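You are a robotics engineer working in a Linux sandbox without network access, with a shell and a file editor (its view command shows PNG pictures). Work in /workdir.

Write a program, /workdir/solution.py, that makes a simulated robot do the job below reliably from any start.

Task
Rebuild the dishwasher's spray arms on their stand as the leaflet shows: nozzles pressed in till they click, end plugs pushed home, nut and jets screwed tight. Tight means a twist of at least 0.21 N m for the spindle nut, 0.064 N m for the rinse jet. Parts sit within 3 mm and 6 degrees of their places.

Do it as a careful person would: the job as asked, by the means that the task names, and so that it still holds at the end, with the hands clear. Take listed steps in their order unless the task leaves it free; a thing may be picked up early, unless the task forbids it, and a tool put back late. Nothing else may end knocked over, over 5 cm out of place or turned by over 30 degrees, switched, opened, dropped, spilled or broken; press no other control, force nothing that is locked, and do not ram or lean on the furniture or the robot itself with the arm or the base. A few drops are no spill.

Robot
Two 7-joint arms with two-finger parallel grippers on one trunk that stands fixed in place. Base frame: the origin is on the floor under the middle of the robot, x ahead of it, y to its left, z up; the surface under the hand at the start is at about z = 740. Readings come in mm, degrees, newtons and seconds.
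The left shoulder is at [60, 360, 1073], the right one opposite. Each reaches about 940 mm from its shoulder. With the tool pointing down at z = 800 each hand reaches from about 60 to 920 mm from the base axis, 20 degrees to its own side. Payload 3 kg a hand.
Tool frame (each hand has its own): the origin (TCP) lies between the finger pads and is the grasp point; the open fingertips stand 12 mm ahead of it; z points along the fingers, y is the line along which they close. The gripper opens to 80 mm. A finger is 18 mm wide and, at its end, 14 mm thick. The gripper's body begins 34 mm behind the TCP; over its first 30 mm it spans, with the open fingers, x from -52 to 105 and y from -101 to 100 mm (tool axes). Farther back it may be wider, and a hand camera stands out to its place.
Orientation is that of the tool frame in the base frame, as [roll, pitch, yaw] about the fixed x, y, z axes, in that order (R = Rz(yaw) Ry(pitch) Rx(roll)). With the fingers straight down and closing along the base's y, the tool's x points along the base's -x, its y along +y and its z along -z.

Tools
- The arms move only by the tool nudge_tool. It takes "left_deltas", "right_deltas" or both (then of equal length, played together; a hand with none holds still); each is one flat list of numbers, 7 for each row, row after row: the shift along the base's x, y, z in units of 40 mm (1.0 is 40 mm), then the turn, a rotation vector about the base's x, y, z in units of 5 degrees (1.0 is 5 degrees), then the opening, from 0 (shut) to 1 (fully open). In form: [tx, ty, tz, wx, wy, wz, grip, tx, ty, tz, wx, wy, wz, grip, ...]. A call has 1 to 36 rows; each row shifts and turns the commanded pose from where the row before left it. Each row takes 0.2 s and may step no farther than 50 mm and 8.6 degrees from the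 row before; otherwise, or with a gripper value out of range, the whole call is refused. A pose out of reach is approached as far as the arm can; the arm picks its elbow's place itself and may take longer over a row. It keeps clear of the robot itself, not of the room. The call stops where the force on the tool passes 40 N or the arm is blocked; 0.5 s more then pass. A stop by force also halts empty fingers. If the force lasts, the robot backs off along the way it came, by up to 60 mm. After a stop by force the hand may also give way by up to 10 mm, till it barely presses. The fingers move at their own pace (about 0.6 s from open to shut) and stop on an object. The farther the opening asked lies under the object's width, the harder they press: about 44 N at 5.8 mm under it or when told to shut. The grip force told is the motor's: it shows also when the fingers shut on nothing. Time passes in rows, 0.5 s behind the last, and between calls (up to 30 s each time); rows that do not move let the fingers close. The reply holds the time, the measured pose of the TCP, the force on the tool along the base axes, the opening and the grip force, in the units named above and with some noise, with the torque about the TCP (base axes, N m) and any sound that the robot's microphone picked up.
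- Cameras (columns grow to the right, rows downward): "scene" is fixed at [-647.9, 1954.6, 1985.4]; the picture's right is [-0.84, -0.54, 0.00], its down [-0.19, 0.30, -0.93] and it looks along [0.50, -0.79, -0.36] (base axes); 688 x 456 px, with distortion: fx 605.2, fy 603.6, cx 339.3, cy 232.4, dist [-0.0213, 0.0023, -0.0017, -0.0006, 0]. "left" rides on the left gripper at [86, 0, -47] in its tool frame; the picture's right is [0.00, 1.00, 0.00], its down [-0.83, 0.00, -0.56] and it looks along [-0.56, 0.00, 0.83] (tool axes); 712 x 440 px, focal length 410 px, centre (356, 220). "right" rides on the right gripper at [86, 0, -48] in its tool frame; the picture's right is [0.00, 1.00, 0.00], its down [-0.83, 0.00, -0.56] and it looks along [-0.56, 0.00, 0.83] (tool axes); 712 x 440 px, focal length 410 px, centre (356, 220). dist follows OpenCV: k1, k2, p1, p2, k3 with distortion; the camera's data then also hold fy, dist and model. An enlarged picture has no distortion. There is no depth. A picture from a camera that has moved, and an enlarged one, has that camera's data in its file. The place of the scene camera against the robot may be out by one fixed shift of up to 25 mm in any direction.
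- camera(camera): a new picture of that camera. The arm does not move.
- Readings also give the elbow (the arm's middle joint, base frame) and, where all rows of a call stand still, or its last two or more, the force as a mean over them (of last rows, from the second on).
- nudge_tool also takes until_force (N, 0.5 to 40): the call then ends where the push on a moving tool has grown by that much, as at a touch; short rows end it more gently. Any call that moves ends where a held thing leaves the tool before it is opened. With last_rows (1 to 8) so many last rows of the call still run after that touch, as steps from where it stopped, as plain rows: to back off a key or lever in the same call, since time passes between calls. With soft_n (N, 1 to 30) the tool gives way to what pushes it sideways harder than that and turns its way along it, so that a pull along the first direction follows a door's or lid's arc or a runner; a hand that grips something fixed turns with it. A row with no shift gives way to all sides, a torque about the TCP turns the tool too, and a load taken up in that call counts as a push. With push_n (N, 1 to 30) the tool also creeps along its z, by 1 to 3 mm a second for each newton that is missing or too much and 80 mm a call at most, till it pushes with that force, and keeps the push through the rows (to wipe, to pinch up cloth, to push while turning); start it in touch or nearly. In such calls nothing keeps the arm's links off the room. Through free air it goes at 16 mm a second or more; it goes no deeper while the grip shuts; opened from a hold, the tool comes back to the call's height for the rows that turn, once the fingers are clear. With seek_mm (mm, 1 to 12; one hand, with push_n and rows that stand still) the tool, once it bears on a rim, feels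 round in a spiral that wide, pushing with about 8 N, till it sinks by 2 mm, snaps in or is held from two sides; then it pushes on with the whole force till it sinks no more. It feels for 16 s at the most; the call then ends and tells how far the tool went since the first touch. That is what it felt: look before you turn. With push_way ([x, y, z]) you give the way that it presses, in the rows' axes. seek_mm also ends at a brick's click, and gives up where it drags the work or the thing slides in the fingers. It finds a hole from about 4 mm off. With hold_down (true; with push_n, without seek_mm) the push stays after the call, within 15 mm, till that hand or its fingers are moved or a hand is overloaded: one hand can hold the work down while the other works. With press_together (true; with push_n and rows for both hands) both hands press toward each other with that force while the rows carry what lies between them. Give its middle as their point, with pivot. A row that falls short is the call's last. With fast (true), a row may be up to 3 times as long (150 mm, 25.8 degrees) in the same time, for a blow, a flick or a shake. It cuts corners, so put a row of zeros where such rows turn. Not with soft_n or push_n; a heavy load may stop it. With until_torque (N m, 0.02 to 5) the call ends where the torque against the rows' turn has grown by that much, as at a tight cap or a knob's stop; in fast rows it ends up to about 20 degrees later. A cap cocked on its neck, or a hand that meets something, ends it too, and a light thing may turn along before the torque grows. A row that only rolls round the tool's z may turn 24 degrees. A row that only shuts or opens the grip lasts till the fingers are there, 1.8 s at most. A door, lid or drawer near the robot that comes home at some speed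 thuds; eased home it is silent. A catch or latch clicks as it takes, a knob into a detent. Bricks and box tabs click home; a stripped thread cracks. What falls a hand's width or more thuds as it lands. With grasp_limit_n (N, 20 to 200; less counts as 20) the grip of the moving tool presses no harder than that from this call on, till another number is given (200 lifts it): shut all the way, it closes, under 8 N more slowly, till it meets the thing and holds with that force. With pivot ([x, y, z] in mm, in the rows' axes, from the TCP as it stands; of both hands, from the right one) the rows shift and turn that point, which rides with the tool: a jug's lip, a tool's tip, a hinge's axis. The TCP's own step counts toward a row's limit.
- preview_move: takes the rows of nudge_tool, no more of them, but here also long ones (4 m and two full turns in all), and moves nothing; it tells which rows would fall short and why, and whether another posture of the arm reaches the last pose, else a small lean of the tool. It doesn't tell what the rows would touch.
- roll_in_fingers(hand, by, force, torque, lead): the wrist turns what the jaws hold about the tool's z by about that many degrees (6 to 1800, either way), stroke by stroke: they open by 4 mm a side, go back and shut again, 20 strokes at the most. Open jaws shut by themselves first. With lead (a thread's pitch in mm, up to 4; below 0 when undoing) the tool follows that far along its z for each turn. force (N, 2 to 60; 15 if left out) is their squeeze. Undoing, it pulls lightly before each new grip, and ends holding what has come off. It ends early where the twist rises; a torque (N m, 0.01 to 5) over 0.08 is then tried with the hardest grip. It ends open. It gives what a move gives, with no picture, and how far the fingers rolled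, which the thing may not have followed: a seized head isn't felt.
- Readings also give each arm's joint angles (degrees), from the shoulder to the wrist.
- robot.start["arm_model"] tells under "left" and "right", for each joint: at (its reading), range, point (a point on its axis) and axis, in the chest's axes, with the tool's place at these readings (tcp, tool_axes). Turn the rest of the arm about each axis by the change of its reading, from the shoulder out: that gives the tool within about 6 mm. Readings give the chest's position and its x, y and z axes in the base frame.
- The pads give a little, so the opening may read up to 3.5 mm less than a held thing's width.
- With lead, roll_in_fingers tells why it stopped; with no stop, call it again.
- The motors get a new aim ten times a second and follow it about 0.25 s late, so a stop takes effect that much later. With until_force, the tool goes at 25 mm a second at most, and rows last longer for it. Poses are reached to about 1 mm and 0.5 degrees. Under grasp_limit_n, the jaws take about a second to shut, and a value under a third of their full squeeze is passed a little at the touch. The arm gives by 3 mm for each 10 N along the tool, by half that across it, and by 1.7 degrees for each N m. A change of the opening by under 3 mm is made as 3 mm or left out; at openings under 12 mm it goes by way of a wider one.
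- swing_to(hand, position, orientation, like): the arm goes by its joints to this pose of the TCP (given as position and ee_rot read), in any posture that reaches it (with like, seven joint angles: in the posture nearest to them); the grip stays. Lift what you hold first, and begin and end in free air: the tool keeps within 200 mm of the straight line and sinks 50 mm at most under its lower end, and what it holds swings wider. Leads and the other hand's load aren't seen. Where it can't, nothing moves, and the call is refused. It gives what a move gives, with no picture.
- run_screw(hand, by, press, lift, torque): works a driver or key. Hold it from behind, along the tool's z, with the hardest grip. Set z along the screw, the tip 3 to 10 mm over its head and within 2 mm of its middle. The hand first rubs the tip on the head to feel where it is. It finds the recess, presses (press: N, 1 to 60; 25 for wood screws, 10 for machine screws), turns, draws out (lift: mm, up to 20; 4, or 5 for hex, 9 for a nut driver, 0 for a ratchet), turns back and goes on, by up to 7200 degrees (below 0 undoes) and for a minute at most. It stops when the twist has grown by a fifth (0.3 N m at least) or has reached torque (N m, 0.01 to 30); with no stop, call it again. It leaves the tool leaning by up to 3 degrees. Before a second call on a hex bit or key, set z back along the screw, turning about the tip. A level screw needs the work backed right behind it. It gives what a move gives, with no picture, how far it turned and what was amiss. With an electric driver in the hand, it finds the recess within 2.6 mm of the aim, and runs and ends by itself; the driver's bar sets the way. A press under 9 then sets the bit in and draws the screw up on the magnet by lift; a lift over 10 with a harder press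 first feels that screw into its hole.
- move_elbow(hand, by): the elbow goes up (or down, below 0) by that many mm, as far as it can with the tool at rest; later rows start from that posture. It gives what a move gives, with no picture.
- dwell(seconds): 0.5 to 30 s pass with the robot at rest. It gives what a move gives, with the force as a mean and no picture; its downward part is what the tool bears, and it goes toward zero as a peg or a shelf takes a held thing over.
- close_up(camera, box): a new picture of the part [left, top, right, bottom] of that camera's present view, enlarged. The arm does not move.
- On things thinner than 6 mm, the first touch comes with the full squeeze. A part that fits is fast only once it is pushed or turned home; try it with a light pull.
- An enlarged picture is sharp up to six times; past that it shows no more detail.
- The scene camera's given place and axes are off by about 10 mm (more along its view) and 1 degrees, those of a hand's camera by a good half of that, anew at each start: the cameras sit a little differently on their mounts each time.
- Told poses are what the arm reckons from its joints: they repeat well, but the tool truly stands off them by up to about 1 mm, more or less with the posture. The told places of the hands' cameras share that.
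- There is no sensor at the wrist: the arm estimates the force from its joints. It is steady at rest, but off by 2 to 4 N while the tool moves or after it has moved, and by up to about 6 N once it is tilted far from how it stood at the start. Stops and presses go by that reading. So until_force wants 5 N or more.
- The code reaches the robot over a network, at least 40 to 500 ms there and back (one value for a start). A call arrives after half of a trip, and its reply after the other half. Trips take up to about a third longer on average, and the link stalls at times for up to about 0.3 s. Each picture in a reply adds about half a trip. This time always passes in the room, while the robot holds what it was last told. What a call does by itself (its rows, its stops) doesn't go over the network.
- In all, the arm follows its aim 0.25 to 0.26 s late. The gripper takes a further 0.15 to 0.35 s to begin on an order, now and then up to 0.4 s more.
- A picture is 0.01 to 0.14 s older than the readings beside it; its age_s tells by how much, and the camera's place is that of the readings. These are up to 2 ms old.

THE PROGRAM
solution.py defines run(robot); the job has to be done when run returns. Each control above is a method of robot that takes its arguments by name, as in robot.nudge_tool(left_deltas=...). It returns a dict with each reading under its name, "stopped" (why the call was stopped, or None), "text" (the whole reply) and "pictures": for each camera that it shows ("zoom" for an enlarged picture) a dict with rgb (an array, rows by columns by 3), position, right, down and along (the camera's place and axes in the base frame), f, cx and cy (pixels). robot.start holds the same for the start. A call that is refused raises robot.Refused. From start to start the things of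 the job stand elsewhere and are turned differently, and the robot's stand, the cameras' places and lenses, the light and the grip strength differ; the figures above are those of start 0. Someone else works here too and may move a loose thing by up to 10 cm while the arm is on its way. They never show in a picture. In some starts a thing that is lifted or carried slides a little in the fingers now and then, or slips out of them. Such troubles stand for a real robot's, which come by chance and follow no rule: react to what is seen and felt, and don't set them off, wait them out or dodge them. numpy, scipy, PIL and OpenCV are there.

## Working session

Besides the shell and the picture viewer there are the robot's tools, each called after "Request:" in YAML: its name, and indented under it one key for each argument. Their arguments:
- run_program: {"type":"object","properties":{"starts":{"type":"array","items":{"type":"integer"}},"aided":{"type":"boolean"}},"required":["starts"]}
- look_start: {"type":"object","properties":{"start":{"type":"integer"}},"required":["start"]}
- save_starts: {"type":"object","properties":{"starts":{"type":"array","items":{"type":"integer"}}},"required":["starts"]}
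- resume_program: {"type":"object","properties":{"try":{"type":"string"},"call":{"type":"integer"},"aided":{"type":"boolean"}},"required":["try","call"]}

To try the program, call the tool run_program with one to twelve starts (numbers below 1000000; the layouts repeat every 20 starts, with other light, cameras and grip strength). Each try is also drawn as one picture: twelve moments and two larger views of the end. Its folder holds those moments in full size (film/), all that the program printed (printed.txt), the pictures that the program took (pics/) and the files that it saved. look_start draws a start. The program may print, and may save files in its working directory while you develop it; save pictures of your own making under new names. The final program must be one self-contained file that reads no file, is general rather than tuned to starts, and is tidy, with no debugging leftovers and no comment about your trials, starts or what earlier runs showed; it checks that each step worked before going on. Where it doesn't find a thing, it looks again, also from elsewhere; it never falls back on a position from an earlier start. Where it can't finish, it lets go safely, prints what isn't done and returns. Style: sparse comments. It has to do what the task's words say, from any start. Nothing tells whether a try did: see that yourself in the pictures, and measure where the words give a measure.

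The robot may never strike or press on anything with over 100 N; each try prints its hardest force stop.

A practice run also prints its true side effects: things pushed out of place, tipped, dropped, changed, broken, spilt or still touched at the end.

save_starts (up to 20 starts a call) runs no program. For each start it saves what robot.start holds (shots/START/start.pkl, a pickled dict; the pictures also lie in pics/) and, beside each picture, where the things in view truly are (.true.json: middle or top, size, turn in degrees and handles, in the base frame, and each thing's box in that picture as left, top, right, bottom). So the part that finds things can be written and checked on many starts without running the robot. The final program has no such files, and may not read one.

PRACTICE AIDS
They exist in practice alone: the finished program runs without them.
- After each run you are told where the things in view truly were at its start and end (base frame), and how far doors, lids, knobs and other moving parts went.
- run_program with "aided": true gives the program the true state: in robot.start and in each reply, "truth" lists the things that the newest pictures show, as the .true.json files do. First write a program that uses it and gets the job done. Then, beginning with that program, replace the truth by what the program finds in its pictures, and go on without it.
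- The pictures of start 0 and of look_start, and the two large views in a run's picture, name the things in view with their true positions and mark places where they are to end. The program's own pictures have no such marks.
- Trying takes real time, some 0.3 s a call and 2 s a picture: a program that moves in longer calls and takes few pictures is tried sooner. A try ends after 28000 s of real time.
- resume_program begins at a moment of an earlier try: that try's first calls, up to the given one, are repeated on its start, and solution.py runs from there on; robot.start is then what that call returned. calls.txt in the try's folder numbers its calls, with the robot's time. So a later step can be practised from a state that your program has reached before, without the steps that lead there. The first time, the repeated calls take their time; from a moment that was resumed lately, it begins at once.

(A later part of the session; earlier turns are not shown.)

```bash
cd /workdir; cat src/h_job.py
```

```text
# ---------------------------------------------------------------- taking and laying down

class Handler(Crew):
    def hover(self, tool, height):
        """A pose over a tool pose from which the camera sees its place well."""
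        yaw, pitch = yaw_and_pitch(tool.R)
        camera = tool.R @ MOUNT.p
        height = max(height, 0.55 * norm(camera[:2]) - camera[2])
        return tool.shifted(EZ * height + rz(yaw) @ EX * 30 * max(0, np.sin(np.radians(pitch))))

    def vantage(self, arm, start, points, share=1.0, bodies=()):
        """The nearest pose to start from which the camera sees that share of the points; if need be with the camera raised."""
        terrain, inward, (yaw, pitch) = self.site.terrain(), unit(arm.pivots[0] - start.p), yaw_and_pitch(start.R)
        shifts = sorted(grid((120, 120, 20), 20, rz(yaw)) + 20 * EZ, key=lambda s: norm(s) - 0.2 * s @ inward)
        for more, shift in itertools.product((0, 15, 30) if pitch < 0 else (0,), shifts):
            pose = Pose(start.p + shift, start.R @ ry(more))
            if arm.would_see(pose, points, bodies) >= share and terrain.headroom(pose(arm.outline()), 15) > 10:
                if arm.solve([pose])[1][0] > 4:
                    return pose
        return start.shifted(20 * EZ)

    def feasible(self, plan, thing):
        arm, pick, place = plan.arm, plan.start @ plan.grasp, plan.goal @ plan.grasp
        there = self.route(arm, arm.aim, self.hover(pick, 45)) + [pick]
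        on = self.route(arm, pick, self.hover(place, 60), (thing, plan.grasp.inv())) + [place]
        back = (arm.pivots[0] - place.p) * (1, 1, 0)
        clear = place.p + 130 * EZ + unit(back) * np.clip(norm(back) - 600, 0, 200)
        on += arm.glide(self.hover(place, 60), Pose(clear, stance(yaw_and_pitch(place.R)[0])))
        places = [place.shifted(s.p - plan.goal.p) for s in plan.seat.stations()] if plan.seat else [place]
        for path, tools, pose in ((there, [pick], plan.start), (there + on, places, plan.goal)):
            step = 1 + len(path) // 30
            if arm.solve(tools)[1].min() < 1.5 or not arm.can([p for k, p in enumerate(path) if k % step == 0 or p in (pick, place)]):
                self.planner.shun(arm, pose(thing.shape.middle), tools[0].R, 10.0)
                return False
        return True

    def plan(self, thing, seats):
        for _ in range(12):
            plan = self.planner.plan(thing, seats)
            log('plan', thing.name, plan.arm.side, round(plan.cost, 1), 'final' if plan.seat else 'RELAY', thing.pose.p, np.round(yaw_and_pitch((plan.start @ plan.grasp).R)), plan.goal.p, np.round(yaw_and_pitch((plan.goal @ plan.grasp).R)), plan.grasp.p, plan.width, plan.gap)
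            self.call_out(plan.arm)
            if plan.arm.contorted:
                log('CONTORTED', plan.arm.joints)
                self.rise(plan.arm)
            if self.feasible(plan, thing):
                return plan
        raise Trouble(f'the {thing.name} is out of reach')

    def find_under(self, arm, thing):
        """Measures a thing from just above it. Gives whether it is where it was; if not, it is searched for."""
        wide = arm.look()
        if thing.host:
            bearer, there = self.stand, self.sight_mounted(thing, wide)
        else:
            self.sight_near(wide, thing.middle, but=thing)
            bearer, there = thing, self.sight(thing, [wide], 8)
            if there and thing.shape.radius < 50:
                self.sight(thing, [arm.look(around(thing.middle, thing.shape.radius))], 6)
        if not there:
            bearer.lose()
            self.search(bearer, [wide])
        return there

    def approach(self, thing, seats):
        """Brings a hand over the thing, and looks till the plan suits what is there."""
        plan = self.plan(thing, seats)
        for _ in range(5):
            arm, before, over = plan.arm, thing.pose, self.hover(plan.start @ plan.grasp, 45)
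            arm.opening = min(plan.width + 30, 80)
            if thing.shape.radius < 50 and not thing.host:
                over = self.vantage(arm, over, thing.pose(thing.kind.core), 0.8, self.site.bodies(but=thing))
            self.travel(arm, over)
            if self.find_under(arm, thing) and angle(before.R[2], thing.pose.R[2]) < 5 and norm(before.gap(thing.pose)) < 20:
                plan.start = thing.pose @ before.inv() @ plan.start
                tool, terrain = plan.start @ plan.grasp, self.site.terrain()
                for plan.gap in (plan.gap, GAP, TIGHT):
                    if self.planner.crowding(terrain, tool.p[None], tool.R[None], np.array([plan.width]), [plan.gap])[0] < np.inf:
                        return plan
            plan = self.plan(thing, seats)
        raise Trouble(f'found no free grasp on the {thing.name}')

    def grip(self, thing, plan):
        arm, tool = plan.arm, plan.start @ plan.grasp
        arm.opening = plan.width + 2 * plan.gap
        self.travel(arm, tool.shifted(EZ * 24), margin=3)
        arm.close_in(tool.shifted(EZ * 24), 0.6)
        blocked = arm.press(tool.p - arm.pose.p, 9, 4)
        if not blocked:
            arm.move(tool, within=0.5)
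            arm.set_jaws(0)
        log('grip', thing.name, arm.width, plan.width, tool.gap(arm.pose))
        if blocked or not -3.8 - 3 * (not plan.seat) < arm.width - plan.width < 1.4:
            self.planner.shun(arm, plan.start(thing.shape.middle), tool.R, 1.0)
            raise Trouble(f'the fingers did not close on the {thing.name}')
        held, planned = arm.pose.inv() @ plan.start, plan.grasp.inv()
        arm.load, thing.held = (thing, Pose((held.p[0], planned.p[1], held.p[2]), planned.R)), True
        arm.came_from, arm.other_holds = tool, [arm.load[1] @ plan.start.inv() @ pose for pose in thing.kind.rockings(plan.start)[1:]]

    def check_load(self, arm):
        """Measures where the part sits in the fingers: it may have slid down, and a long one may have tipped."""
        (thing, held), shape = arm.load, arm.load[0].shape
        arm.check_hold()
        view = arm.look(around((arm.pose @ held)(shape.middle), shape.radius + 3))
        view.blockers.pop()
        bodies, tool, long = self.site.bodies(), view.tool, shape.radius > 50
        # The distance from the camera is hard to see, so a part is only shifted across the line of sight.
        sight, across = unit((tool @ held)(shape.middle) - view.camera.p), tool.R[:, 1]
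        axes = np.column_stack([np.cross(across, sight), across, sight])

        def measure(guess, doubt):
            pose, merit = fit([view], shape, guess, (0.4, 0.4, 0.3 * long, 0, long, 0), 1.5, bodies, axes)
            log('   hyp', held.gap(tool.inv() @ pose), round(merit, 2))
            return merit - doubt, merit, pose

        def slid(tilt):
            guess = tool @ Pose(EZ * PAD, ry(tilt)) @ held.shifted(-EZ * PAD)
            return home_in([view], shape, guess.shifted(-7.5 * EZ), (6 * long, 0, 10.5), 1.5, 0, bodies, rz(yaw_and_pitch(tool.R)[0]))

        found = [measure(tool @ held, 0)]
        if found[0][0] < 0.6:
            found += [measure(slid(tilt), 0.12) for tilt in (range(-10, 11, 2) if long else [0])]
            bench = tool.R @ ry(yaw_and_pitch(arm.came_from.R)[1]).T
            found += [measure(home_in([view], shape, tool @ other, (5, 0, 0), 0.8, 0, bodies, bench), 0.08) for other in arm.other_holds]
        _, merit, seen = max(found, key=lambda f: f[0])
        log('load', view.n, thing.name, held.gap(view.tool.inv() @ seen), round(merit, 2), arm.width)
        DRAW.append((view.n, thing.name, seen.p, seen.R))
        if merit > SURE + 0.1 * (seen is not found[0][2]):
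            arm.load = thing, tool.inv() @ seen

    def let_go(self, arm, pose):
        thing = arm.load[0]
        arm.set_jaws(arm.width + 7)
        thing.held, arm.load = False, None
        thing.place(pose)
        arm.back_off(EZ * 25)

    def lay(self, arm, tool, lands):
        self.travel(arm, self.hover(tool, 30))
        arm.move(tool.shifted(EZ * 10))
        arm.press(EZ * -18, 5, 1.2)
        log('laid', tool.gap(arm.pose), arm.force)
        arm.move(arm.pose.shifted(EZ * 0.5))
        self.let_go(arm, lands)

    def rise(self, arm):
        if arm.pose.p[2] < 980:
            arm.back_off(EZ * (980 - arm.pose.p[2]))
        if arm.contorted and arm.pose.p[2] > 950:
            arm.unwind()

    def recover(self, arm):
        """After trouble: brings the hand up, and lays a held part back where it came from."""
        if arm.parked and not arm.load:
            return
        arm.ease()
        if arm.load and arm.load[0].host:
            self.let_go(arm, arm.pose @ arm.load[1])
        elif arm.load and arm.width < 6:
            thing, arm.load = arm.load[0], None
            thing.place(arm.pose)
            thing.lose()
        elif not arm.load and arm.opening == 0:
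            arm.set_jaws(arm.width + 8)
        self.rise(arm)
        if arm.load:
            self.lay(arm, arm.came_from, arm.load[0].pose)
            self.rise(arm)

    def topple(self, thing):
        """Tips a spray arm that lies on its side back onto its underside, with the shut fingertips against its hub."""
        arm, hub = self.nearest_arm(thing.middle), thing.shape.hulls[1]

        def stroke(tool_yaw):
            way = unit(-thing.pose.R[:, 2] * (1, 1, 0))
            face = thing.pose(EZ * hub[:, 2].max())
            tip = vec(*face[:2], thing.pose(hub)[:, 2].max() - 8)
            start = Pose(tip + 12 * EZ - way * 15, stance(heading(way) + tool_yaw))
            return start, start.shifted(way * 27)

        terrain = self.site.terrain(but=thing)
        free = [yaw for yaw in (0, 180) if arm.solve(stroke(yaw))[1].min() > 4
                and min(terrain.headroom(pose(np.vstack([HAND, finger_points(0)])), 2) for pose in stroke(yaw)) > 1]
        if not free:
            raise Trouble(f'found no way to turn the {thing.name} over')
        arm.opening = 40.0
        self.travel(arm, self.hover(stroke(free[0])[0], 60))
        if self.sight(thing, [arm.look()], 8):
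            start, end = stroke(free[0])
            arm.opening = 0.0
            arm.move(start.shifted(EZ * 20), within=0.7)
            if not arm.press(EZ * -20, 7, 3):
                arm.press(end.p - start.p, 12, 3)
            arm.back_off(EZ * 60)
        thing.lose()


# ---------------------------------------------------------------- the job

HOME = 2.2


class Job(Handler):
    def __init__(self, robot):
        super().__init__(robot)
        stand = self.stand
        self.wash, rinse = (next(t for t in self.site.things if t.shape is s) for s in (WASH_ARM, RINSE_ARM))
        wash, self.shifted = self.wash, False
        self.steps = [[Seat('bush', stand, (0, 0, 30), 77)], [Seat('wash', stand, (0, 0, 34), 73)],
                      *[[Seat(colour, wash, (x, 0, 18), 7) for x in xs] for colour, xs in WASH_HOLES.items()],
                      [Seat('plug', wash, (k * 159, 0, 9), 16, ry(-90 * k)) for k in (-1, 1)],
                      [Seat('coupling', wash, (0, 0, 18), 55)], [Seat('rinse', wash, (0, 0, 38), 35, rz(90))],
                      [Seat('ring', stand, (0, 0, 88), 19)], [Seat('nut', stand, (0, 0, 96), 11)],
                      [Seat('jet', rinse, (x, 0, 12), 6) for x in RINSE_HOLES]]

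    def find_stand(self, views=()):
        self.stand.lose()
        self.search(self.stand, views)
        for seat in (seats[0] for seats in self.steps if seats[0].kind.shape in (WASH_ARM, RINSE_ARM) and seats[0].done):
            seat.part.place(Pose(seat.pose.p, rz(seat.part.pose.yaw)))

    def arrive(self, arm, tool):
        """Comes down to a pose by the stand once that is seen from above. Gives whether it was still there."""
        self.travel(arm, aloft(tool, arm.outline()))
        view = arm.look()
        if self.sight(self.stand, [view], 5) is False:
            self.find_stand([view])
            return False
        self.travel(arm, tool)
        return True

    def aim_at(self, arm, seat):
        """Measures the seat from where the hand is. Gives whether it is there."""
        wide = arm.look()
        on_stand = self.sight(self.stand, [wide], 5)
        if seat.host is not self.stand:
            on_stand = self.sight(seat.host, [wide], 5) or (seat.on_spindle and on_stand)
        if not on_stand:
            return False
        close, bearer = arm.look(around(seat.mouth, 14)), self.stand if seat.on_spindle else seat.host
        # In a flat view a slight error in height is a large one along the bench, so the height is measured too.
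        bodies, mouth = self.site.bodies(but=bearer), bearer.pose.inv()(seat.mouth)
        pose = fit([wide], bearer.shape, bearer.pose, (3, 3, 1.5, 0.3, 0.3, 1), 2, bodies)[0]
        pose = fit([wide, close], bearer.shape, pose, (2, 2, 1, 0.2, 0.2, 1), 1.2, bodies)[0]
        pose, merit = fit([close], bearer.shape, pose, (1, 1, 0, 0, 0, 0), 0.8, bodies)
        log('mouth', close.n, bearer.name, pose(mouth) - seat.mouth, round(merit, 2))
        DRAW.append((close.n, bearer.name, pose.p, pose.R))
        if merit > 0.35:
            bearer.place(bearer.pose.shifted((pose(mouth) - seat.mouth) * (1, 1, 0)))
        return merit > 0.35

    def entered(self, arm, seat):
        """Whether a held nozzle is seen to stand in its hole."""
        view, bodies = arm.look(around(seat.pose.p + 8 * EZ, 16)), self.site.bodies()
        view.blockers.pop()
        pose = home_in([view], NOZZLE, seat.pose.shifted(4 * EZ), (1, 1, 3.5), 0.5, 0, bodies)
        pose, merit = fit([view], NOZZLE, pose, (0.5, 0.5, 0.5, 1.5, 1.5, 0), 1.5, bodies)
        log('entered', view.n, seat.pose.gap(pose), round(merit, 2))
        DRAW.append((view.n, 'blue nozzle', pose.p, pose.R))
        return merit > SURE and seat.short(pose) < 5.5

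    def drive(self, arm, seat):
        """Moves the held part home from just before its hole or shaft. Gives whether it got there."""
        shape, way = seat.kind.shape, seat.way

        def short():
            return seat.short(arm.pose @ arm.load[1])

        def advance(to, force, step):
            # The arm gives more along the tool than across it, so a firm push with a slanting tool has to lean.
            share = arm.pose.R[:, 2] @ way
            lean = 0.3 * share * (arm.pose.R[:, 2] - share * way) * (force > 10)
            touched = arm.press((way + lean) * (short() - to), force, step)
            log('advance', to, force, touched, round(short(), 1), arm.force, arm.clicked)
            arm.check_hold()
            return touched

        # The fingertips may meet the host before the part is home.
        spare = self.site.terrain().headroom(arm.pose.shifted(way * short())(finger_points(arm.width)), 0)
        arm.clicked = False
        for attempt in range(4):
            if shape is NOZZLE:
                advance(1, 8, 1.2)
                if short() < 8.5:
                    advance(-9, 24, 1.5)
                if arm.clicked or short() < 4.5 and (arm.load[0].host or self.entered(arm, seat)):
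< truncated lines 286-320 >
...lead + 6), 22), around(seat.mouth, 10))):
                continue
            self.check_load(arm)
            if not self.aim_at(arm, seat):
                self.find_stand()
                continue
            terrain = self.site.terrain()
            for pose in (tool(seat.short(station)) for station in seat.stations()):
                room = min(terrain.headroom(pose(finger_points(arm.width)), 0) + 2, terrain.headroom(pose(HAND), 1))
                if room < 0 or arm.solve([pose])[1][0] < 0:
                    self.planner.shun(arm, plan.goal(thing.shape.middle), pose.R, 10.0)
                    raise Trouble(f'the grasp on the {thing.name} leaves no room at its place')
            self.travel(arm, tool(seat.lead + 3).shifted(EZ * 12), margin=4)
            arm.move(tool(seat.lead + 3), step=6, within=0.35)
            log('over', tool(seat.lead + 3).gap(arm.pose), arm.force)
            if self.drive(arm, seat):
                thing.attach(seat.host)
                seat.part = thing
                return self.leave(arm, seat)
            arm.look()
            arm.back_off(-seat.way * (seat.lead + 5 - seat.short(arm.pose @ arm.load[1])))
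        self.planner.shun(arm, plan.goal(thing.shape.middle), tool(0).R, 3.0)
        raise Trouble(f'the {thing.name} did not go on')

    def leave(self, arm, seat):
        """Lets go of a part in its seat and checks it. A threaded one is screwed tight first if the grasp allows it."""
        thing, held = arm.load
        grasp, fast = held.inv(), arm.clicked or thing.shape not in (NOZZLE, *THREADS)
        if thing.shape in THREADS and norm(grasp.p[:2]) < 2 and grasp.R[2, 2] < -0.995:
            fast = self.screw(arm, seat)
        else:
            arm.ease()
            self.let_go(arm, arm.pose @ held)
        seat.done = self.confirm(arm, seat) < (3.5 if thing.shape is PLUG else HOME) and fast
        truth(thing.name.split()[-1], 'stand', 'wash arm')

    def screw(self, arm, seat):
        """Gives whether the part got tight at its seat."""
        thing, held = arm.load
        pitch, torque, least = THREADS[thing.shape]
        thing.place(arm.pose @ held)
        thing.held, arm.load = False, None
        short, twist = seat.short(thing.pose), 0.0
        for _ in range(7):
            twist = arm.twist(min(1800, 360 * (max(short, 0) / pitch + 0.8)), torque, pitch)
            before, short = short, self.inspect(arm, seat)
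            log('rolled', twist, before, short); truth(thing.name.split()[-1], 'stand', 'rinse arm', 'wash arm')
            if short is None or twist >= least or short > max(HOME, before - 0.7):
                break
            if before < 1 and short < 1:
                torque = least
        if twist and short and short > HOME:
            arm.twist(-400, 2 * torque, -pitch)
            arm.set_jaws(arm.width + 7)
        arm.back_off(EZ * 25)
        return twist >= least

    def inspect(self, arm, seat):
        """Measures a part at its seat from where the hand is. Gives how far it is short of home, or None if it isn't seen."""
        thing, shape = seat.part, seat.part.shape
        view, felt = arm.look(), seat.short(thing.pose)
        self.sight(seat.host, [view], 5)
        bodies, way = self.site.bodies(but=thing), seat.way
        home = Pose(seat.pose.p, swing(thing.pose.R[:, 2], seat.pose.R[:, 2]) @ thing.pose.R)
        if shape.radius < 50:
            view = arm.look(around(home(shape.middle) - way * felt / 2, shape.radius + 6))
        yaws, spin = range(0, 60, 6) if shape is JET else [0], 3 * (thing.kind.order < 24)

        def guess(start, heights):
            offsets = np.outer(heights, -way if start is home else start.R[:, 2])
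            score = slide([view], shape, start, offsets, yaws, 0.8, bodies)
            k, j = np.unravel_index(score.argmax(), score.shape)
            return score.max(), Pose(start.p + offsets[j], rz(yaws[k]) @ start.R)

        def measure(start, shift, tilt, doubt):
            pose, merit = fit([view], shape, start, (shift, shift, 0.6, tilt, tilt, spin), 1.5, bodies)
            merit *= min(1.0, 0.7 + tint([view], thing.kind, pose, bodies))
            log('   hyp', home.gap(pose), round(merit, 2))
            return merit - doubt, merit, pose

        # Where the part felt home, another place has to look clearly better.
        doubt = 0.08 * (felt < HOME and shape not in THREADS)
        found = [measure(guess(home, np.arange(-1.5, 1.6, 0.5))[1], 0.6, 1, 0),
                 measure(guess(home, np.arange(2, min(seat.lead, max(felt, 0) + 6) + 2, 0.5))[1], 0.6, 1, doubt)]
        if thing.kind.stem and max(f[1] for f in found) < 0.62:
            starts = [home.turned(turn(rz(a) @ EX * lean), home.p - EZ) for lean in (7, 14, 21) for a in range(0, 360, 30)]
            starts = sorted((guess(s, np.arange(2, 7.1, 0.5)) for s in starts), key=lambda g: -g[0])[:4]
            found += [measure(start, 0.4, 3, doubt + 0.08) for _, start in starts]
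        best = max(found, key=lambda f: f[0])
        (_, merit, pose), leaning = best, found.index(best) > 1
        log('inspect', view.n, thing.name, home.gap(pose), round(seat.short(pose), 1), round(merit, 2))
        DRAW.append((view.n, thing.name, pose.p, pose.R))
        if merit < SURE:
            return None
        short = seat.short(pose)
        thing.place(pose if leaning else Pose(home.p - way * short * (short > HOME), rz(home.gap(pose)[5]) @ home.R))
        return max(short, HOME) if leaning else short

    def confirm(self, arm, seat):
        """Like inspect, but from more sides if need be. A part that isn't there is given up as lost."""
        for yaw in (0, 70, -70, None):
            short = self.inspect(arm, seat)
            if short is not None:
                return short
            if yaw is not None:
                self.look_at(arm, seat, yaw)
        thing, seat.part, seat.done = seat.part, None, False
        thing.lose()
        raise Trouble(f'the {thing.name} is not in its place')

    def look_at(self, arm, seat, yaw=0):
        arm.opening = 80.0
        view = self.gaze(arm, seat.pose.p, yaw, 5, 200)
        if not self.sight(self.stand, [view], 5):
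            self.find_stand([view])
            self.gaze(arm, seat.pose.p, yaw, 5, 200)

    def poke(self, seat):
        """Presses a half-way nozzle home with the shut fingertips."""
        arm = self.nearest_arm(seat.pose.p)
        arm.opening, arm.clicked = 30.0, False
        if not self.arrive(arm, self.hover(self.planner.poke(arm, seat.pose.p + 21 * EZ), 40)):
            return
        self.confirm(arm, seat)
        if seat.lean > 4:
            return
        tool = self.planner.poke(arm, seat.pose.p + 21 * EZ)
        arm.opening = 0.0
        self.travel(arm, tool.shifted(EZ * 15))
        arm.move(tool, within=0.7)
        firm = False
        for force in (22, 31):
            if not arm.clicked:
                firm = arm.press(EZ * -22, force, 1.5)
                log('poke', arm.pose.p - seat.pose.p, arm.force, arm.clicked)
        arm.back_off(EZ * 30)
        arm.set_jaws(40)
        short = self.confirm(arm, seat)
        seat.done = short < HOME and (arm.clicked or firm and short < 0.7)
        if not seat.done:
            raise Trouble(f'the {seat.part.name} did not click')

    def regrip(self, seat):
        """Takes hold of a part that is in its seat but not yet home, sets it upright and brings it there."""
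        plan = self.approach(seat.part, [seat])
        arm = plan.arm
        self.grip(seat.part, plan)
        if seat.kind.stem and seat.lean > 2:
            part = arm.pose @ arm.load[1]
            upright = Pose(seat.pose.p + EZ * seat.short(part), swing(part.R[:, 2], EZ) @ part.R)
            arm.fly(straight(arm.aim, upright @ arm.load[1].inv(), 1, 3))
        if not self.drive(arm, seat):
            raise Trouble(f'the {seat.part.name} did not go home')
        self.leave(arm, seat)

    def bring_home(self, seat):
        """Finishes a part that is in its seat. One that only slides in is first measured from the side."""
        shape = seat.kind.shape
        if shape is NOZZLE and seat.lean <= 4:
            return self.poke(seat)
        if shape not in (NOZZLE, *THREADS):
            arm = self.nearest_arm(seat.pose.p)
            self.look_at(arm, seat, wrap(heading(seat.pose.R[:, 1]) - arm.bearing(seat.pose.p), 180))
            seat.done = self.confirm(arm, seat) < (0.8 if shape is PLUG else HOME)
        if not seat.done:
            self.regrip(seat)

    def centre_wash_arm(self):
        """The wash arm has play on its bush, and the coupling needs its socket right round the spindle."""
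        wash, seat = self.wash, self.steps[1][0]
        for _ in range(4):
            arm = self.nearest_arm(wash.middle)
            arm.opening = 80.0
            view = self.gaze(arm, seat.mouth, 0, 30, 160)
            if not (self.sight(self.stand, [view], 5) and self.sight(wash, [view], 5)):
                self.find_stand([view])
                continue
            close = arm.look(around(seat.mouth - 25 * EZ, 20))
            for thing in (self.stand, wash):
                pose, merit = fit([close], thing.shape, thing.pose, (1, 1, 0, 0, 0, 0), 1.2, self.site.bodies(but=thing))
                DRAW.append((close.n, thing.name, pose.p, pose.R))
                thing.place(pose)
            shift, spin = (seat.pose.p - wash.pose.p) * (1, 1, 0), wrap(seat.pose.yaw - wash.pose.yaw, 180)
            log('centre', shift, spin); truth('stand', 'wash arm')
            if norm(shift) < 0.8:
                return
            plan = self.approach(wash, [seat])
            arm, goal = plan.arm, Pose(wash.pose.p + shift, rz(spin) @ wash.pose.R) @ wash.pose.inv()
            self.grip(wash, plan)
            arm.move(goal @ plan.start @ plan.grasp, step=1, within=0.3)
            self.let_go(arm, goal @ wash.pose)

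    def shift_stand(self, thing, seat):
        """Slides the stand a little by its wash arm, to where a hand has room to bring a part to its seat."""
        stand, here = self.stand, self.stand.pose
        stand.held = True
        others, stand.held = self.site.terrain(), False

        def room(shift):
            stand.place(here.shifted(shift))
            count = self.planner.room(thing, seat) if others.headroom(stand.pose(STAND.cloud), 4) > -1 else 0
            stand.place(here)
            return count

        shift = max((rz(way) @ EX * 30 for way in range(0, 360, 30)), key=room)
        if room(shift):
            plan = self.approach(self.wash, self.steps[1])
            self.grip(self.wash, plan)
            arm, start = plan.arm, plan.arm.pose
            arm.press(shift, 30, 3)
            arm.back_off(-unit(shift) * 3)
            stand.place(stand.pose.shifted((arm.pose.p - start.p) * (1, 1, 0)))
            self.let_go(arm, self.wash.pose)
            self.look_at(arm, self.steps[1][0])
        self.shifted = True

    def reclaim(self, thing, seats):
        """A part that was lost over a seat may have dropped into it. Gives whether it has."""
        seat = min(seats, key=lambda seat: norm(seat.pose.p - thing.pose.p))
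        if norm((seat.pose.p - thing.pose.p)[:2]) > 25 + 20 * (thing.shape.radius > 50):
            return False
        arm, seat.part = self.nearest_arm(seat.pose.p), thing
        thing.attach(seat.host)
        try:
            for yaw in (0, 70):
                thing.place(seat.pose.shifted(-seat.way * min(seat.lead, 12) / 2))
                self.look_at(arm, seat, yaw)
                if self.inspect(arm, seat) is None:
                    raise Trouble('not there')
            return True
        except Trouble:
            seat.part = None
            thing.lose()
            return False

    def fit_one(self, seats):
        loose = [t for t in self.site.all(seats[0].kind) if not t.host]
        # A lost part may be in the way, and lying ones need the most room, so these go first; one that gave trouble waits.
        thing = min(loose, key=lambda t: (t.snags, -1 if t.lost else round(abs(t.pose.R[2, 2]))))
        thing.snags += 1
        if thing.lost and thing.pose and self.reclaim(thing, seats):
            return
        if thing.lost or thing.snags > 2:
            thing.lost = True
            self.search(thing)
        if thing.shape in (WASH_ARM, RINSE_ARM) and abs(thing.pose.R[2, 2]) < 0.5:
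            return self.topple(thing)
        if self.wash.host and not self.shifted and not any(self.planner.room(thing, seat) for seat in seats):
            self.shift_stand(thing, seats[0])
        if thing.shape is COUPLING:
            self.centre_wash_arm()
        plan = self.approach(thing, seats)
        self.grip(thing, plan)
        thing.snags = 0
        plan.arm.fly(straight(plan.arm.aim, plan.arm.aim.shifted(EZ * 12), 4), settle=0)
        if plan.seat:
            self.insert(thing, plan)
        else:
            self.lay(plan.arm, plan.goal @ plan.arm.load[1].inv(), plan.lands)

    def do_step(self, seats):
        troubles, shaken = 0, False
        for _ in range(12 + 12 * len(seats)):
            try:
                for arm in self.arms * shaken:
                    self.recover(arm)
                shaken, begun = False, [seat for seat in seats if seat.part and not seat.done]
                if begun:
                    self.bring_home(begun[0])
                elif all(seat.done for seat in seats):
                    return
                else:
                    self.fit_one([seat for seat in seats if not seat.part])
                dump(self, 'step')
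            except (Trouble, self.robot.Refused) as trouble:
                log('TROUBLE', trouble)
                troubles, shaken = troubles + 1, True
                if troubles > 8 + 2 * len(seats):
                    raise
        raise Trouble(f'could not fit the {seats[0].kind.name}')

    def check_plugs(self):
        """The plugs are a sliding fit, and may have worked their way out a little during the later steps."""
        seats = next(seats for seats in self.steps if seats[0].kind.shape is PLUG)
        for seat in seats:
            seat.done = False
        self.do_step(seats)

    def work(self):
        self.survey()
        for seats in self.steps:
            self.do_step(seats)
        self.check_plugs()

    def withdraw(self):
        for arm in self.arms:
            try:
                self.recover(arm)
                self.park(arm)
            except (Trouble, self.robot.Refused) as trouble:
                print(f'The {arm.side} hand could not be cleared: {trouble}')


def run(robot):
    job = Job(robot)
    try:
        job.work()
    except (Trouble, robot.Refused) as trouble:
        print(f'Stopped: {trouble}.')
    finally:
        job.withdraw()
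    undone = [seat.kind.name for seats in job.steps for seat in seats if not seat.done]
    print('Not done: ' + ', '.join(undone) if undone else 'The spray arms are rebuilt.')
```

```bash
cd /workdir; sed -n '280,325p' src/h_job.py; cat src/b_parts.py
```

```text
        for attempt in range(4):
            if shape is NOZZLE:
                advance(1, 8, 1.2)
                if short() < 8.5:
                    advance(-9, 24, 1.5)
                if arm.clicked or short() < 4.5 and (arm.load[0].host or self.entered(arm, seat)):
                    return True
                if short() < 4.5:
                    arm.back_off(EZ * 15)
                    raise Trouble(f'the {seat.kind.name} missed its hole')
            elif shape is PLUG:
                advance(1, 6, 1.2)
                touched = short() < 5 and advance(-10, 11, 1.0)
                if short() < 2.5:
                    return touched or short() > -8.5
            elif shape in THREADS:
                touched = advance(-3, 6, 1.0)
                if shape is NUT or short() < 4.6:
                    return touched or short() > -1.5
            else:
                if short() < seat.lead - 5 or not advance(seat.lead - 6, 7, 1.2):
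                    if short() < 16 or not advance(14, 7, 3):
                        advance(-5, 7, 1.5)
                if short() < 1.8 - min(spare, 0):
                    return short() > -4
            arm.ease()
            if attempt and shape in (COUPLING, RINSE_ARM) and short() < 12:
                part = arm.pose @ arm.load[1]
                arm.move(Pose(part.p + 2 * EZ, rz(3.0 * attempt * (-1) ** attempt) @ part.R) @ arm.load[1].inv())
            arm.feel(way)
        return False

    def insert(self, thing, plan):
        arm, seat = plan.arm, plan.seat
        turned = seat.pose.inv() @ plan.goal

        def tool(before):
            return (seat.pose @ turned @ arm.load[1].inv()).shifted(-seat.way * before)

        for _ in range(3):
            if not self.arrive(arm, self.vantage(arm, self.hover(tool(seat.lead + 6), 22), around(seat.mouth, 10))):
                continue
            self.check_load(arm)
            if not self.aim_at(arm, seat):
                self.find_stand()
                continue
# ---------------------------------------------------------------- the things (mm)

TABLE = 740.0
BOARD_TOP = 20.0
PLATE_TOP = 10.0
BOSS_TOP = 30.0
WASH_TOP = 52.0
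SPINDLE_TOP = 107.0
WASH_HOLES = {'blue': (-82, -48, 48, 82), 'red': (-116, 116)}
WASH_END = 145.0
RINSE_HOLES = (-92, 92)
MOUNT = Pose((85.8, 0, -47.5), ry(-34.23) @ rz(90))


def rectangle(x, y, z):
    return [(x / 2, y / 2, z), (-x / 2, y / 2, z), (-x / 2, -y / 2, z), (x / 2, -y / 2, z)]


def stand_shape():
    s = Shape().box((260, 110, PLATE_TOP), 0, fillet=1.5, edges='t')
    s.lathe([(19.75, PLATE_TOP), (19.75, BOSS_TOP - 1), (19.2, BOSS_TOP - 0.4)], faint=[2])
    s.lathe([(4.9, BOSS_TOP), (4.9, SPINDLE_TOP - 0.9), (4.2, SPINDLE_TOP - 0.2)], faint=[0, 1])
    for x in (-100, 100):
        s.box((9.8, 51.8, 23.5), PLATE_TOP, (x, 0), 0.6, 's')
        for k in (-1, 1):
            s.box((9.8, 4.6, 11.5), 33.5, (x, k * 23.6), 0.6, 't')
            s.line((x + k * 4.3, -17, 32.9), (x + k * 4.3, 17, 32.9), k * EX, EZ, 0.6)
    return s


def wash_shape():
    s = Shape().box((2 * WASH_END, 36, 18), 0).box((36, 36, 10), 18, edges='ts').loop(rectangle(20.6, 20.6, 28))
    for x in WASH_HOLES['blue'] + WASH_HOLES['red']:
        s.ring(4.5, 18, (x, 0))
    for x in (-WASH_END, WASH_END):
        s.loop([(x, 15, 15), (x, -15, 15), (x, -15, 3), (x, 15, 3)])
    return s


def rinse_shape():
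    s = Shape().box((220, 18, 12), 0).box((31.8, 31.8, 16), 0).ring(5.7, 16)
    for x in RINSE_HOLES:
        s.ring(4, 12, (x, 0))
    return s


def coupling_shape():
    s = Shape().box((19.7, 19.7, 10), 0, fillet=1, edges='sb').box((32, 32, 10), 10, fillet=1, edges='tb')
    return s.box((19.7, 19.7, 10), 20, fillet=1, edges='ts').ring(5.6, 0).ring(5.6, 30)


def leaflet_shape():
    """A tent card; its printed face looks along -x."""
    s = Shape()
    face = [vec(-96.5, -210, 0), vec(-96.5, 210, 0), vec(0, 210, 265), vec(0, -210, 265)]
    slopes = unit([(-265, 0, 96.5), (265, 0, 96.5)])
    rim = [a + (b - a) * t for a, b in zip(face, face[1:] + face[:1]) for t in np.linspace(0, 1, 20)]
    s._solid(np.r_[slopes, [EY, -EY, -EZ]], [slopes[0, 2] * 265] * 2 + [210, 210, 0], rim)
    return s.loop(face).line(face[0], face[1]).line(face[0], face[1])


def finger_shape(width):
    s = Shape()
    for k in (-1, 1):
        y = k * width / 2
        s.box((17.5, 14, 17.5), -5.5, (0, y + k * 7), edges='')
        s.box((20, 17, 28.5), -34, (0, y + k * 16.5), edges='')
        s.line((8.75, y + k * 9, -3), (8.75, y + k * 9, 8))
        s.line((8.75, y + k * 13.8, -2), (8.75, y + k * 13.8, 8))
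        s.line((8.75, y + k * 1.5, -5.5), (8.75, y + k * 7, -5.5))
        s.line((5.25, y + k * 1.5, 8.5), (5.25, y + k * 11, 8.5), EX, EZ, 3.5)
    return s


def skin(size, at, step):
    """Points on a block's faces."""
    points = np.stack(np.meshgrid(*[np.linspace(-s / 2, s / 2, 2 + int(s / step)) for s in size]), -1).reshape(-1, 3)
    return points[(np.abs(points) > vec(*size) / 2 - 0.01).any(1)] + at


def finger_points(width):
    rim = [(0, 12), (3, 12), (5.5, 12), (7.9, 11), (9, 8.5), (9, 5), (9, 1), (9, -5), (9.5, -12), (10, -20), (10.5, -28)]
    return np.array([(i * x, j * (width / 2 + y), z) for x, z in rim for i in (-1, 1) for j in (-1, 1)
                     for y in np.linspace(0, min(26, 18.5 - 0.375 * z), 5)])


def hand_points():
    wrist = [rz(a) @ vec(r, 0, z) for a in range(0, 360, 12) for r, z in
             ((48, -104), (60, -115), (70, -125), (70, -145), (70, -170), (70, -210), (70, -290))]
    return np.vstack([skin((37, 202, 26), (0, 0, -47), 7), skin((50, 204, 36), (0, 0, -86), 13),
                      skin((22, 32, 36), (-41, 0, -63), 7), skin((20, 26, 36), (86, 0, -65), 7),
                      skin((12, 26, 24), (102, 0, -69), 7), skin((30, 12, 22), (64, 0, -80), 7),
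                      skin((26, 12, 14), (36, 0, -85), 7), wrist])


STAND, BOARD, LEAFLET, HAND = stand_shape(), Shape().box((310, 220, 20), 0), leaflet_shape(), hand_points()
LEAFLET_FOOT = Shape().box((40, 420, 0.1), 0, (-76.5, 0), edges='').line((-96.5, -210, 0), (-96.5, 210, 0))
WASH_ARM, RINSE_ARM, COUPLING = wash_shape(), rinse_shape(), coupling_shape()
BUSH = Shape().lathe([(16, 0), (16, 3.9)]).lathe([(9.6, 3.9), (9.6, 16.5), (8.1, 18)]).ring(5.5, 0).ring(5.5, 18)
RING = Shape().lathe([(14, 0.2), (14, 7.6)]).ring(5.6, 0).ring(5.6, 7.8)
NUT = Shape().lathe([(11, 0), (11, 4)], faint=[1]).lathe([(15.7, 4), (15.7, 15.7)]).ring(5.3, 0).ring(5.3, 15.7)
NOZZLE = Shape().lathe([(2.8, -7), (4.2, -5.5), (4.2, 0)], faint=[1, 2]).lathe([(8.5, 0), (8.5, 11.1), (6, 14)]).ring(2.2, 14.2)
JET = Shape().lathe([(2.8, -6), (3.7, -5), (3.7, 0)], faint=[1, 2]).hexagon(14.7, 0, 11).lathe([(5, 11), (3, 16)])
PLUG = Shape().box((18, 36, 14), 0, fillet=1.6).box((11.4, 29.4, 17.2), 12.8, fillet=1.2, edges='ts')

# The pitch of each thread, the twist that it is tightened with, and the least that will do.
THREADS = {NUT: (1.5, 0.27, 0.225), JET: (1.0, 0.11, 0.08)}

# Colours as log red/green, log blue/green and log brightness: their means, then their spreads.
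WOOD = vec(0.275, -0.495, 4.85)
COLOURS = {name: (vec(*c[:3]), vec(*c[3:])) for name, c in dict(
    board=(0.0, -0.11, 5.0, 0.08, 0.1, 0.6), slate=(-0.08, -0.02, 4.4, 0.08, 0.09, 0.7),
    steel=(0.08, -0.14, 4.8, 0.13, 0.16, 0.9), white=(0.05, -0.15, 5.35, 0.12, 0.16, 0.45),
    paper=(0.08, -0.2, 5.1, 0.12, 0.14, 0.5), black=(0.05, -0.11, 3.9, 0.14, 0.16, 0.55),
    yellow=(0.3, -1.2, 4.5, 0.16, 0.35, 0.7), brass=(0.3, -1.05, 4.1, 0.15, 0.25, 0.55),
    green=(-0.54, -0.5, 4.1, 0.28, 0.25, 0.9), blue=(-0.4, 0.45, 4.4, 0.28, 0.28, 0.9),
    red=(1.1, -0.22, 4.2, 0.42, 0.25, 0.9)).items()}


class Grip:
    """Where the pads may take a part: the closing axis, the width, and the patch (middle, half sizes) between them."""

    def __init__(self, axis, width, middle, half, cost=0.0):
        self.frame = Pose(middle, {'x': rz(90), 'y': np.eye(3), 'z': rx(90)}[axis] if isinstance(axis, str) else axis)
        self.width, self.half, self.cost = width, half, cost


def rough_grips(shape, slants, tilt=90):
    """Grips over the corners or ends of a lying part: good enough to get it out of a tight place."""
    grips = []
    for slant in slants:
        axes = ry(90 - tilt) @ rx(slant)
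        across = (shape.cloud - shape.middle) @ axes[:, 1]
        grips.append(Grip(axes, round(np.ptp(across)), shape.middle + axes[:, 1] * (across.min() + across.max()) / 2, (2.5, 2.5), 3.0))
    return grips


class Kind:
    """A sort of thing. It looks alike in `order` turns about its z, and rests as in `rests` (the usual ways first)."""

    def __init__(self, name, shape, colour, order, rests=(np.eye(3),), grips=(), stem=0.0, lays=()):
        self.name, self.shape, self.colour, self.order, self.grips, self.stem = name, shape, colour, order, grips, stem
        self.rests = [self.resting(R) for R in rests]
        self.lays = [(self.resting(a), self.resting(b)) for a, b in [(rests[0], rests[0]), *lays]]
        if stem:
            self.rests.insert(0, Pose())
        self.turns = [rz(360 * k / order) for k in range(order)]
        body = max(shape.hulls, key=lambda h: np.ptp(h, axis=0).prod())
        self.core = np.vstack([body.mean(0) + s * (body - body.mean(0)) for s in (0.5, 0.75)])

    def resting(self, R):
        return Pose((0, 0, -(self.shape.cloud @ R[2]).min()), R)

    def rockings(self, pose):
        """The pose, and the ways of resting that differ from it by a slight tilt."""
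        ups = [rest.R[2] @ spin for rest in self.rests for spin in self.turns[:2] if self.order < 3]
        tilted = [self.resting(pose.R @ swing(up, pose.R[2])) for up in ups if 5 < angle(up, pose.R[2]) < 20]
        return [pose] + [t.shifted(pose.p - self.resting(pose.R).p) for t in tilted]


UPRIGHT, ON_SIDE, UPSIDE_DOWN = np.eye(3), ry(90), rx(180)
NOZZLE_GRIPS = [Grip('y', 17, (0, 0, 5.5), (0, 5.5)), Grip('z', 21.2, (0, 0, 3.6), (2.5, 2.5)), *rough_grips(NOZZLE, (22.5, 45, 67.5))]
KINDS = dict(
    stand=Kind('stand', STAND, 'slate', 2),
    board=Kind('board', BOARD, 'board', 2),
    leaflet=Kind('leaflet', LEAFLET, 'paper', 1),
    bush=Kind('bearing bush', BUSH, 'white', 24, [UPRIGHT, ry(117), UPSIDE_DOWN],
              [Grip('y', 19.2, (0, 0, 10.2), (0, 6.3)), Grip('y', 32, (0, 0, 2), (0, 2))], lays=[(ry(117), ry(117))]),
    wash=Kind('wash arm', WASH_ARM, 'steel', 2, [UPRIGHT, rx(90)],
              [Grip('y', 36, (x, 0, 9), (9, 8)) for x in (0, 33)] + [Grip('z', 18, (30, 0, 9), (9, 16))]),
    blue=Kind('blue nozzle', NOZZLE, 'blue', 24, [ON_SIDE, UPSIDE_DOWN], NOZZLE_GRIPS, stem=7),
    red=Kind('red nozzle', NOZZLE, 'red', 24, [ON_SIDE, UPSIDE_DOWN], NOZZLE_GRIPS, stem=7),
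    plug=Kind('end plug', PLUG, 'green', 2, [UPRIGHT, ON_SIDE, ry(103), rx(90)],
              [Grip('y', 36, (0, 0, 7), (7.5, 5.5)), Grip('x', 18, (0, 0, 7), (16, 5.5)), *rough_grips(PLUG, (-45, 45, 90), 96.5)],
              lays=[(ry(60), ON_SIDE)]),
    coupling=Kind('square coupling', COUPLING, 'black', 4, [UPRIGHT, ON_SIDE, ry(59)],
                  [Grip('y', 19.7, (0, 0, 25), (9, 4.5)), Grip('y', 32, (0, 0, 15), (15, 4.5)),
                   *rough_grips(COUPLING, (90,)), *rough_grips(COUPLING, (90,), 59)]),
    rinse=Kind('rinse arm', RINSE_ARM, 'steel', 2, [UPRIGHT, rx(90), UPSIDE_DOWN],
               [Grip('y', 31.8, (0, 0, 8), (14, 7.5)), Grip('z', 16, (0, 0, 8), (14, 14))]),
    ring=Kind('thrust ring', RING, 'yellow', 24, [UPRIGHT, ON_SIDE], [Grip('y', 28, (0, 0, 4), (0, 3.8))]),
    nut=Kind('spindle nut', NUT, 'steel', 24, [UPRIGHT, ON_SIDE, UPSIDE_DOWN],
             [Grip('y', 31.4, (0, 0, 10), (0, 5.7)), *rough_grips(NUT, (90,))], lays=[(ON_SIDE, ON_SIDE)]),
    jet=Kind('rinse jet', JET, 'brass', 6, [ON_SIDE],
             [Grip('x', 14.7, (0, 0, 5.5), (4, 5.5)), Grip('y', 17, (0, 0, 5.5), (0, 5.5)), *rough_grips(JET, (45, 90))], stem=6))
```

```bash
cd /workdir; cat src/e_site.py; sed -n '/^class Seat/,$p' src/f_plan.py
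```

```text
# ---------------------------------------------------------------- what stands where

BENCH = (vec(180, -760), vec(1140, 760))
FLOORS = (TABLE + BOARD_TOP, TABLE, TABLE + PLATE_TOP, TABLE + WASH_TOP)
SURE = 0.42
STOCK = dict(stand=1, board=2, leaflet=1, blue=4, red=2, plug=2, ring=1, jet=2, wash=1, rinse=1, coupling=1, bush=1, nut=1)


class Thing:
    """One thing on the bench. Once it is fitted, its pose is kept relative to its host."""

    def __init__(self, kind):
        self.kind, self.shape, self.name = kind, kind.shape, kind.name
        self.host = self.local = None
        self.lost, self.held, self.snags = True, False, 0

    @property
    def pose(self):
        return self.host.pose @ self.local if self.host else self.local

    @property
    def middle(self):
        return self.pose(self.shape.middle)

    @property
    def present(self):
        return not (self.lost or self.held) and (not self.host or self.host.present)

    def place(self, pose):
        self.local, self.lost = self.host.pose.inv() @ pose if self.host else pose, False

    def attach(self, host):
        pose, self.host = self.pose, host
        self.place(pose)

    def lose(self):
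        self.attach(None)
        self.lost, self.held = True, False

    def rides_on(self, other):
        return self.host is not None and (self.host is other or self.host.rides_on(other))


class Terrain:
    """A height map in millimetre cells. What clears it can also be lowered and lifted straight."""

    def __init__(self, bodies):
        self.size = (BENCH[1] - BENCH[0]).astype(int)
        self.maps = {0: np.full(self.size, TABLE, np.float32)}
        for shape, pose in bodies:
            cloud = pose(shape.cloud)
            (i0, j0), (i1, j1) = self.cells(cloud.min(0) - 2), self.cells(cloud.max(0) + 2)
            xy = np.mgrid[i0:i1 + 1, j0:j1 + 1].reshape(2, -1).T + BENCH[0]
            patch = self.maps[0][i0:i1 + 1, j0:j1 + 1]
            patch[:] = np.maximum(patch, shape.heights(pose, xy).reshape(patch.shape))

    def cells(self, points):
        return np.clip((points[..., :2] - BENCH[0] + 0.5).astype(int), 0, self.size - 1)

    def height(self, points, margin=0):
        if margin not in self.maps:
            disc = cv2.getStructuringElement(cv2.MORPH_ELLIPSE if margin < 12 else cv2.MORPH_RECT, (2 * margin + 1,) * 2)
            self.maps[margin] = cv2.dilate(self.maps[0], disc)
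        cells = self.cells(points)
        return self.maps[margin][cells[..., 0], cells[..., 1]]

    def headroom(self, points, margin):
        """For each set of points, the least height over whatever stands within the margin."""
        return (points[..., 2] - self.height(points, margin)).min(-1)

    def level_with(self, points, floor):
        return np.abs(self.height(points, 2) - floor) < 1.5


class Site:
    def __init__(self):
        self.things = [Thing(KINDS[name]) for name, count in STOCK.items() for _ in range(count)]

    def all(self, kind):
        return [t for t in self.things if t.kind is kind]

    def bodies(self, but=None):
        return [(t.shape, t.pose) for t in self.things if t is not but and t.present]

    def terrain(self, but=None):
        return Terrain(self.bodies(but))

    def settle(self, views, thing, pose, spread=4.0):
        """Sharpens a guess of a resting thing. Gives its pose and how well the pictures bear it out."""
        kind, level = thing.kind, abs(pose.R[2, 2]) > 0.99
        riders = [t for t in self.things if t.host is thing and t.kind.stem and not t.held]
        shape = Group(thing.shape, [(t.shape, t.local) for t in riders]) if riders else thing.shape
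        others = [t for t in self.things if t is not thing and t not in riders and (t.present or t.rides_on(thing))]
        blockers = [(t.shape, pose @ thing.pose.inv() @ t.pose if t.rides_on(thing) else t.pose) for t in others]
        views = [v for v in views if v.shows(pose(shape.cloud[::5]), blockers).mean() > (0.02 if thing.host else 0.15)]
        if not views:
            return pose, None
        spun = not level or kind.order < 24
        grain = float(np.clip(spread / 3, 1.0, shape.radius / 8))
        spin = spun * min(30, np.degrees(spread / shape.radius) + 4 * (kind.shape is RINSE_ARM))

        def match(guess):
            seen, merit = fit(views, shape, guess, (2, 2, 0.2, 0, 0, spun * (2 if thing.host else 5)), 1.5, blockers)
            colour = tint(views, kind, seen, blockers)
            if not (level or thing.host) and any(s.depth(p.inv()(seen(shape.cloud))) > 3 for s, p in blockers if s in (BOARD, STAND)):
                merit *= 0.6
            return seen, merit * min(1.0, colour / 0.5 if thing.lost else 1.0 if thing.host else 0.6 + colour)

        def search(yaw):
            return match(home_in(views, shape, pose.spun(yaw, shape.middle), (spread, spread, 0), grain, spin, blockers))

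        best = search(0) if thing.lost else max(match(pose), search(0), key=lambda found: found[1])
        if best[1] < 0.6 and not (level or thing.host) and spread > shape.radius / 2:
            turned = max(map(search, range(45, 360, 45)), key=lambda found: found[1])
            best = turned if turned[1] > best[1] + 0.1 * (not thing.lost) else best
        return best

    def find(self, views, kind, usual=True, region=BENCH, least=SURE):
        """Looks for the lost things of a kind: where they are kept, or in any way that they can lie."""
        lost = [t for t in self.all(kind) if t.lost and not t.held]
        if not lost:
            return
        terrain, found = self.terrain(), []
        tall = [(shape, pose) for shape, pose in self.bodies() if shape is not BOARD]
        ways = list(itertools.product(kind.rests, FLOORS))
        if not kind.grips:
            ways = [(kind.rests[0], TABLE)]
        elif usual:
            ways = [(kind.rests[0], FLOORS[0])] + [(kind.rests[1], TABLE)] * (kind.shape is NOZZLE)
        for rest, floor in ways:
            if kind.stem and rest is kind.rests[0] and floor != FLOORS[0]:
                continue
            for guess in guesses(views, kind, rest, floor, region, len(lost) + 3, tall, terrain.level_with):
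                pose, merit = self.settle(views, lost[0], guess, 4 if kind.grips else 12)
                if merit and merit > (0.6 if kind.shape is LEAFLET else least):
                    found.append((merit, pose))
        for merit, pose in sorted(found, key=lambda f: -f[0]):
            middle = pose(kind.shape.middle)
            if lost and all(norm((t.middle - middle)[:2]) > kind.shape.radius for t in self.all(kind) if t.present):
                log('found', kind.name, ps(pose), round(merit, 2))
                thing = min(lost, key=lambda t: norm(t.middle - middle) if t.pose else np.inf)
                lost.remove(thing)
                if kind.shape is STAND and thing.pose and pose.R[:, 0] @ thing.pose.R[:, 0] < 0:
                    pose = pose @ Pose(R=rz(180))
                thing.place(pose)
class Seat:
    """Where a part belongs on its host, and how far before that it meets its hole or shaft."""

    def __init__(self, kind, host, at, lead, R=None):
        self.kind, self.host, self.at, self.lead = KINDS[kind], host, Pose(at, R), lead
        self.on_spindle = norm(self.at.p[:2]) < 1
        self.part, self.done = None, False

    @property
    def pose(self):
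        pose = self.host.pose @ self.at
        if self.on_spindle:
            pose.p[:2] = (self.host.host or self.host).pose.p[:2]
        return pose

    @property
    def way(self):
        return self.pose.R[:, 2] if self.kind.shape is PLUG else -EZ

    @property
    def mouth(self):
        """The hole, or the spindle's top."""
        if self.on_spindle:
            return self.pose.p + self.lead * EZ
        return self.pose.p + self.way * 14 * (self.kind.shape is PLUG)

    @property
    def lean(self):
        return angle(self.part.pose.R[:, 2], self.pose.R[:, 2])

    def short(self, pose):
        """How far a part in that pose still has to go."""
        return float((self.pose.p - pose.p) @ self.way)

    def stations(self, lenient=True):
        """The poses in which the hand has to have room. A nozzle can be let go short of its seat, and pressed after."""
        befores = {PLUG: (0, self.lead + 3), NOZZLE: (3 * lenient,)}.get(self.kind.shape, (0,))
        return [self.pose.shifted(-self.way * before) for before in befores]
```

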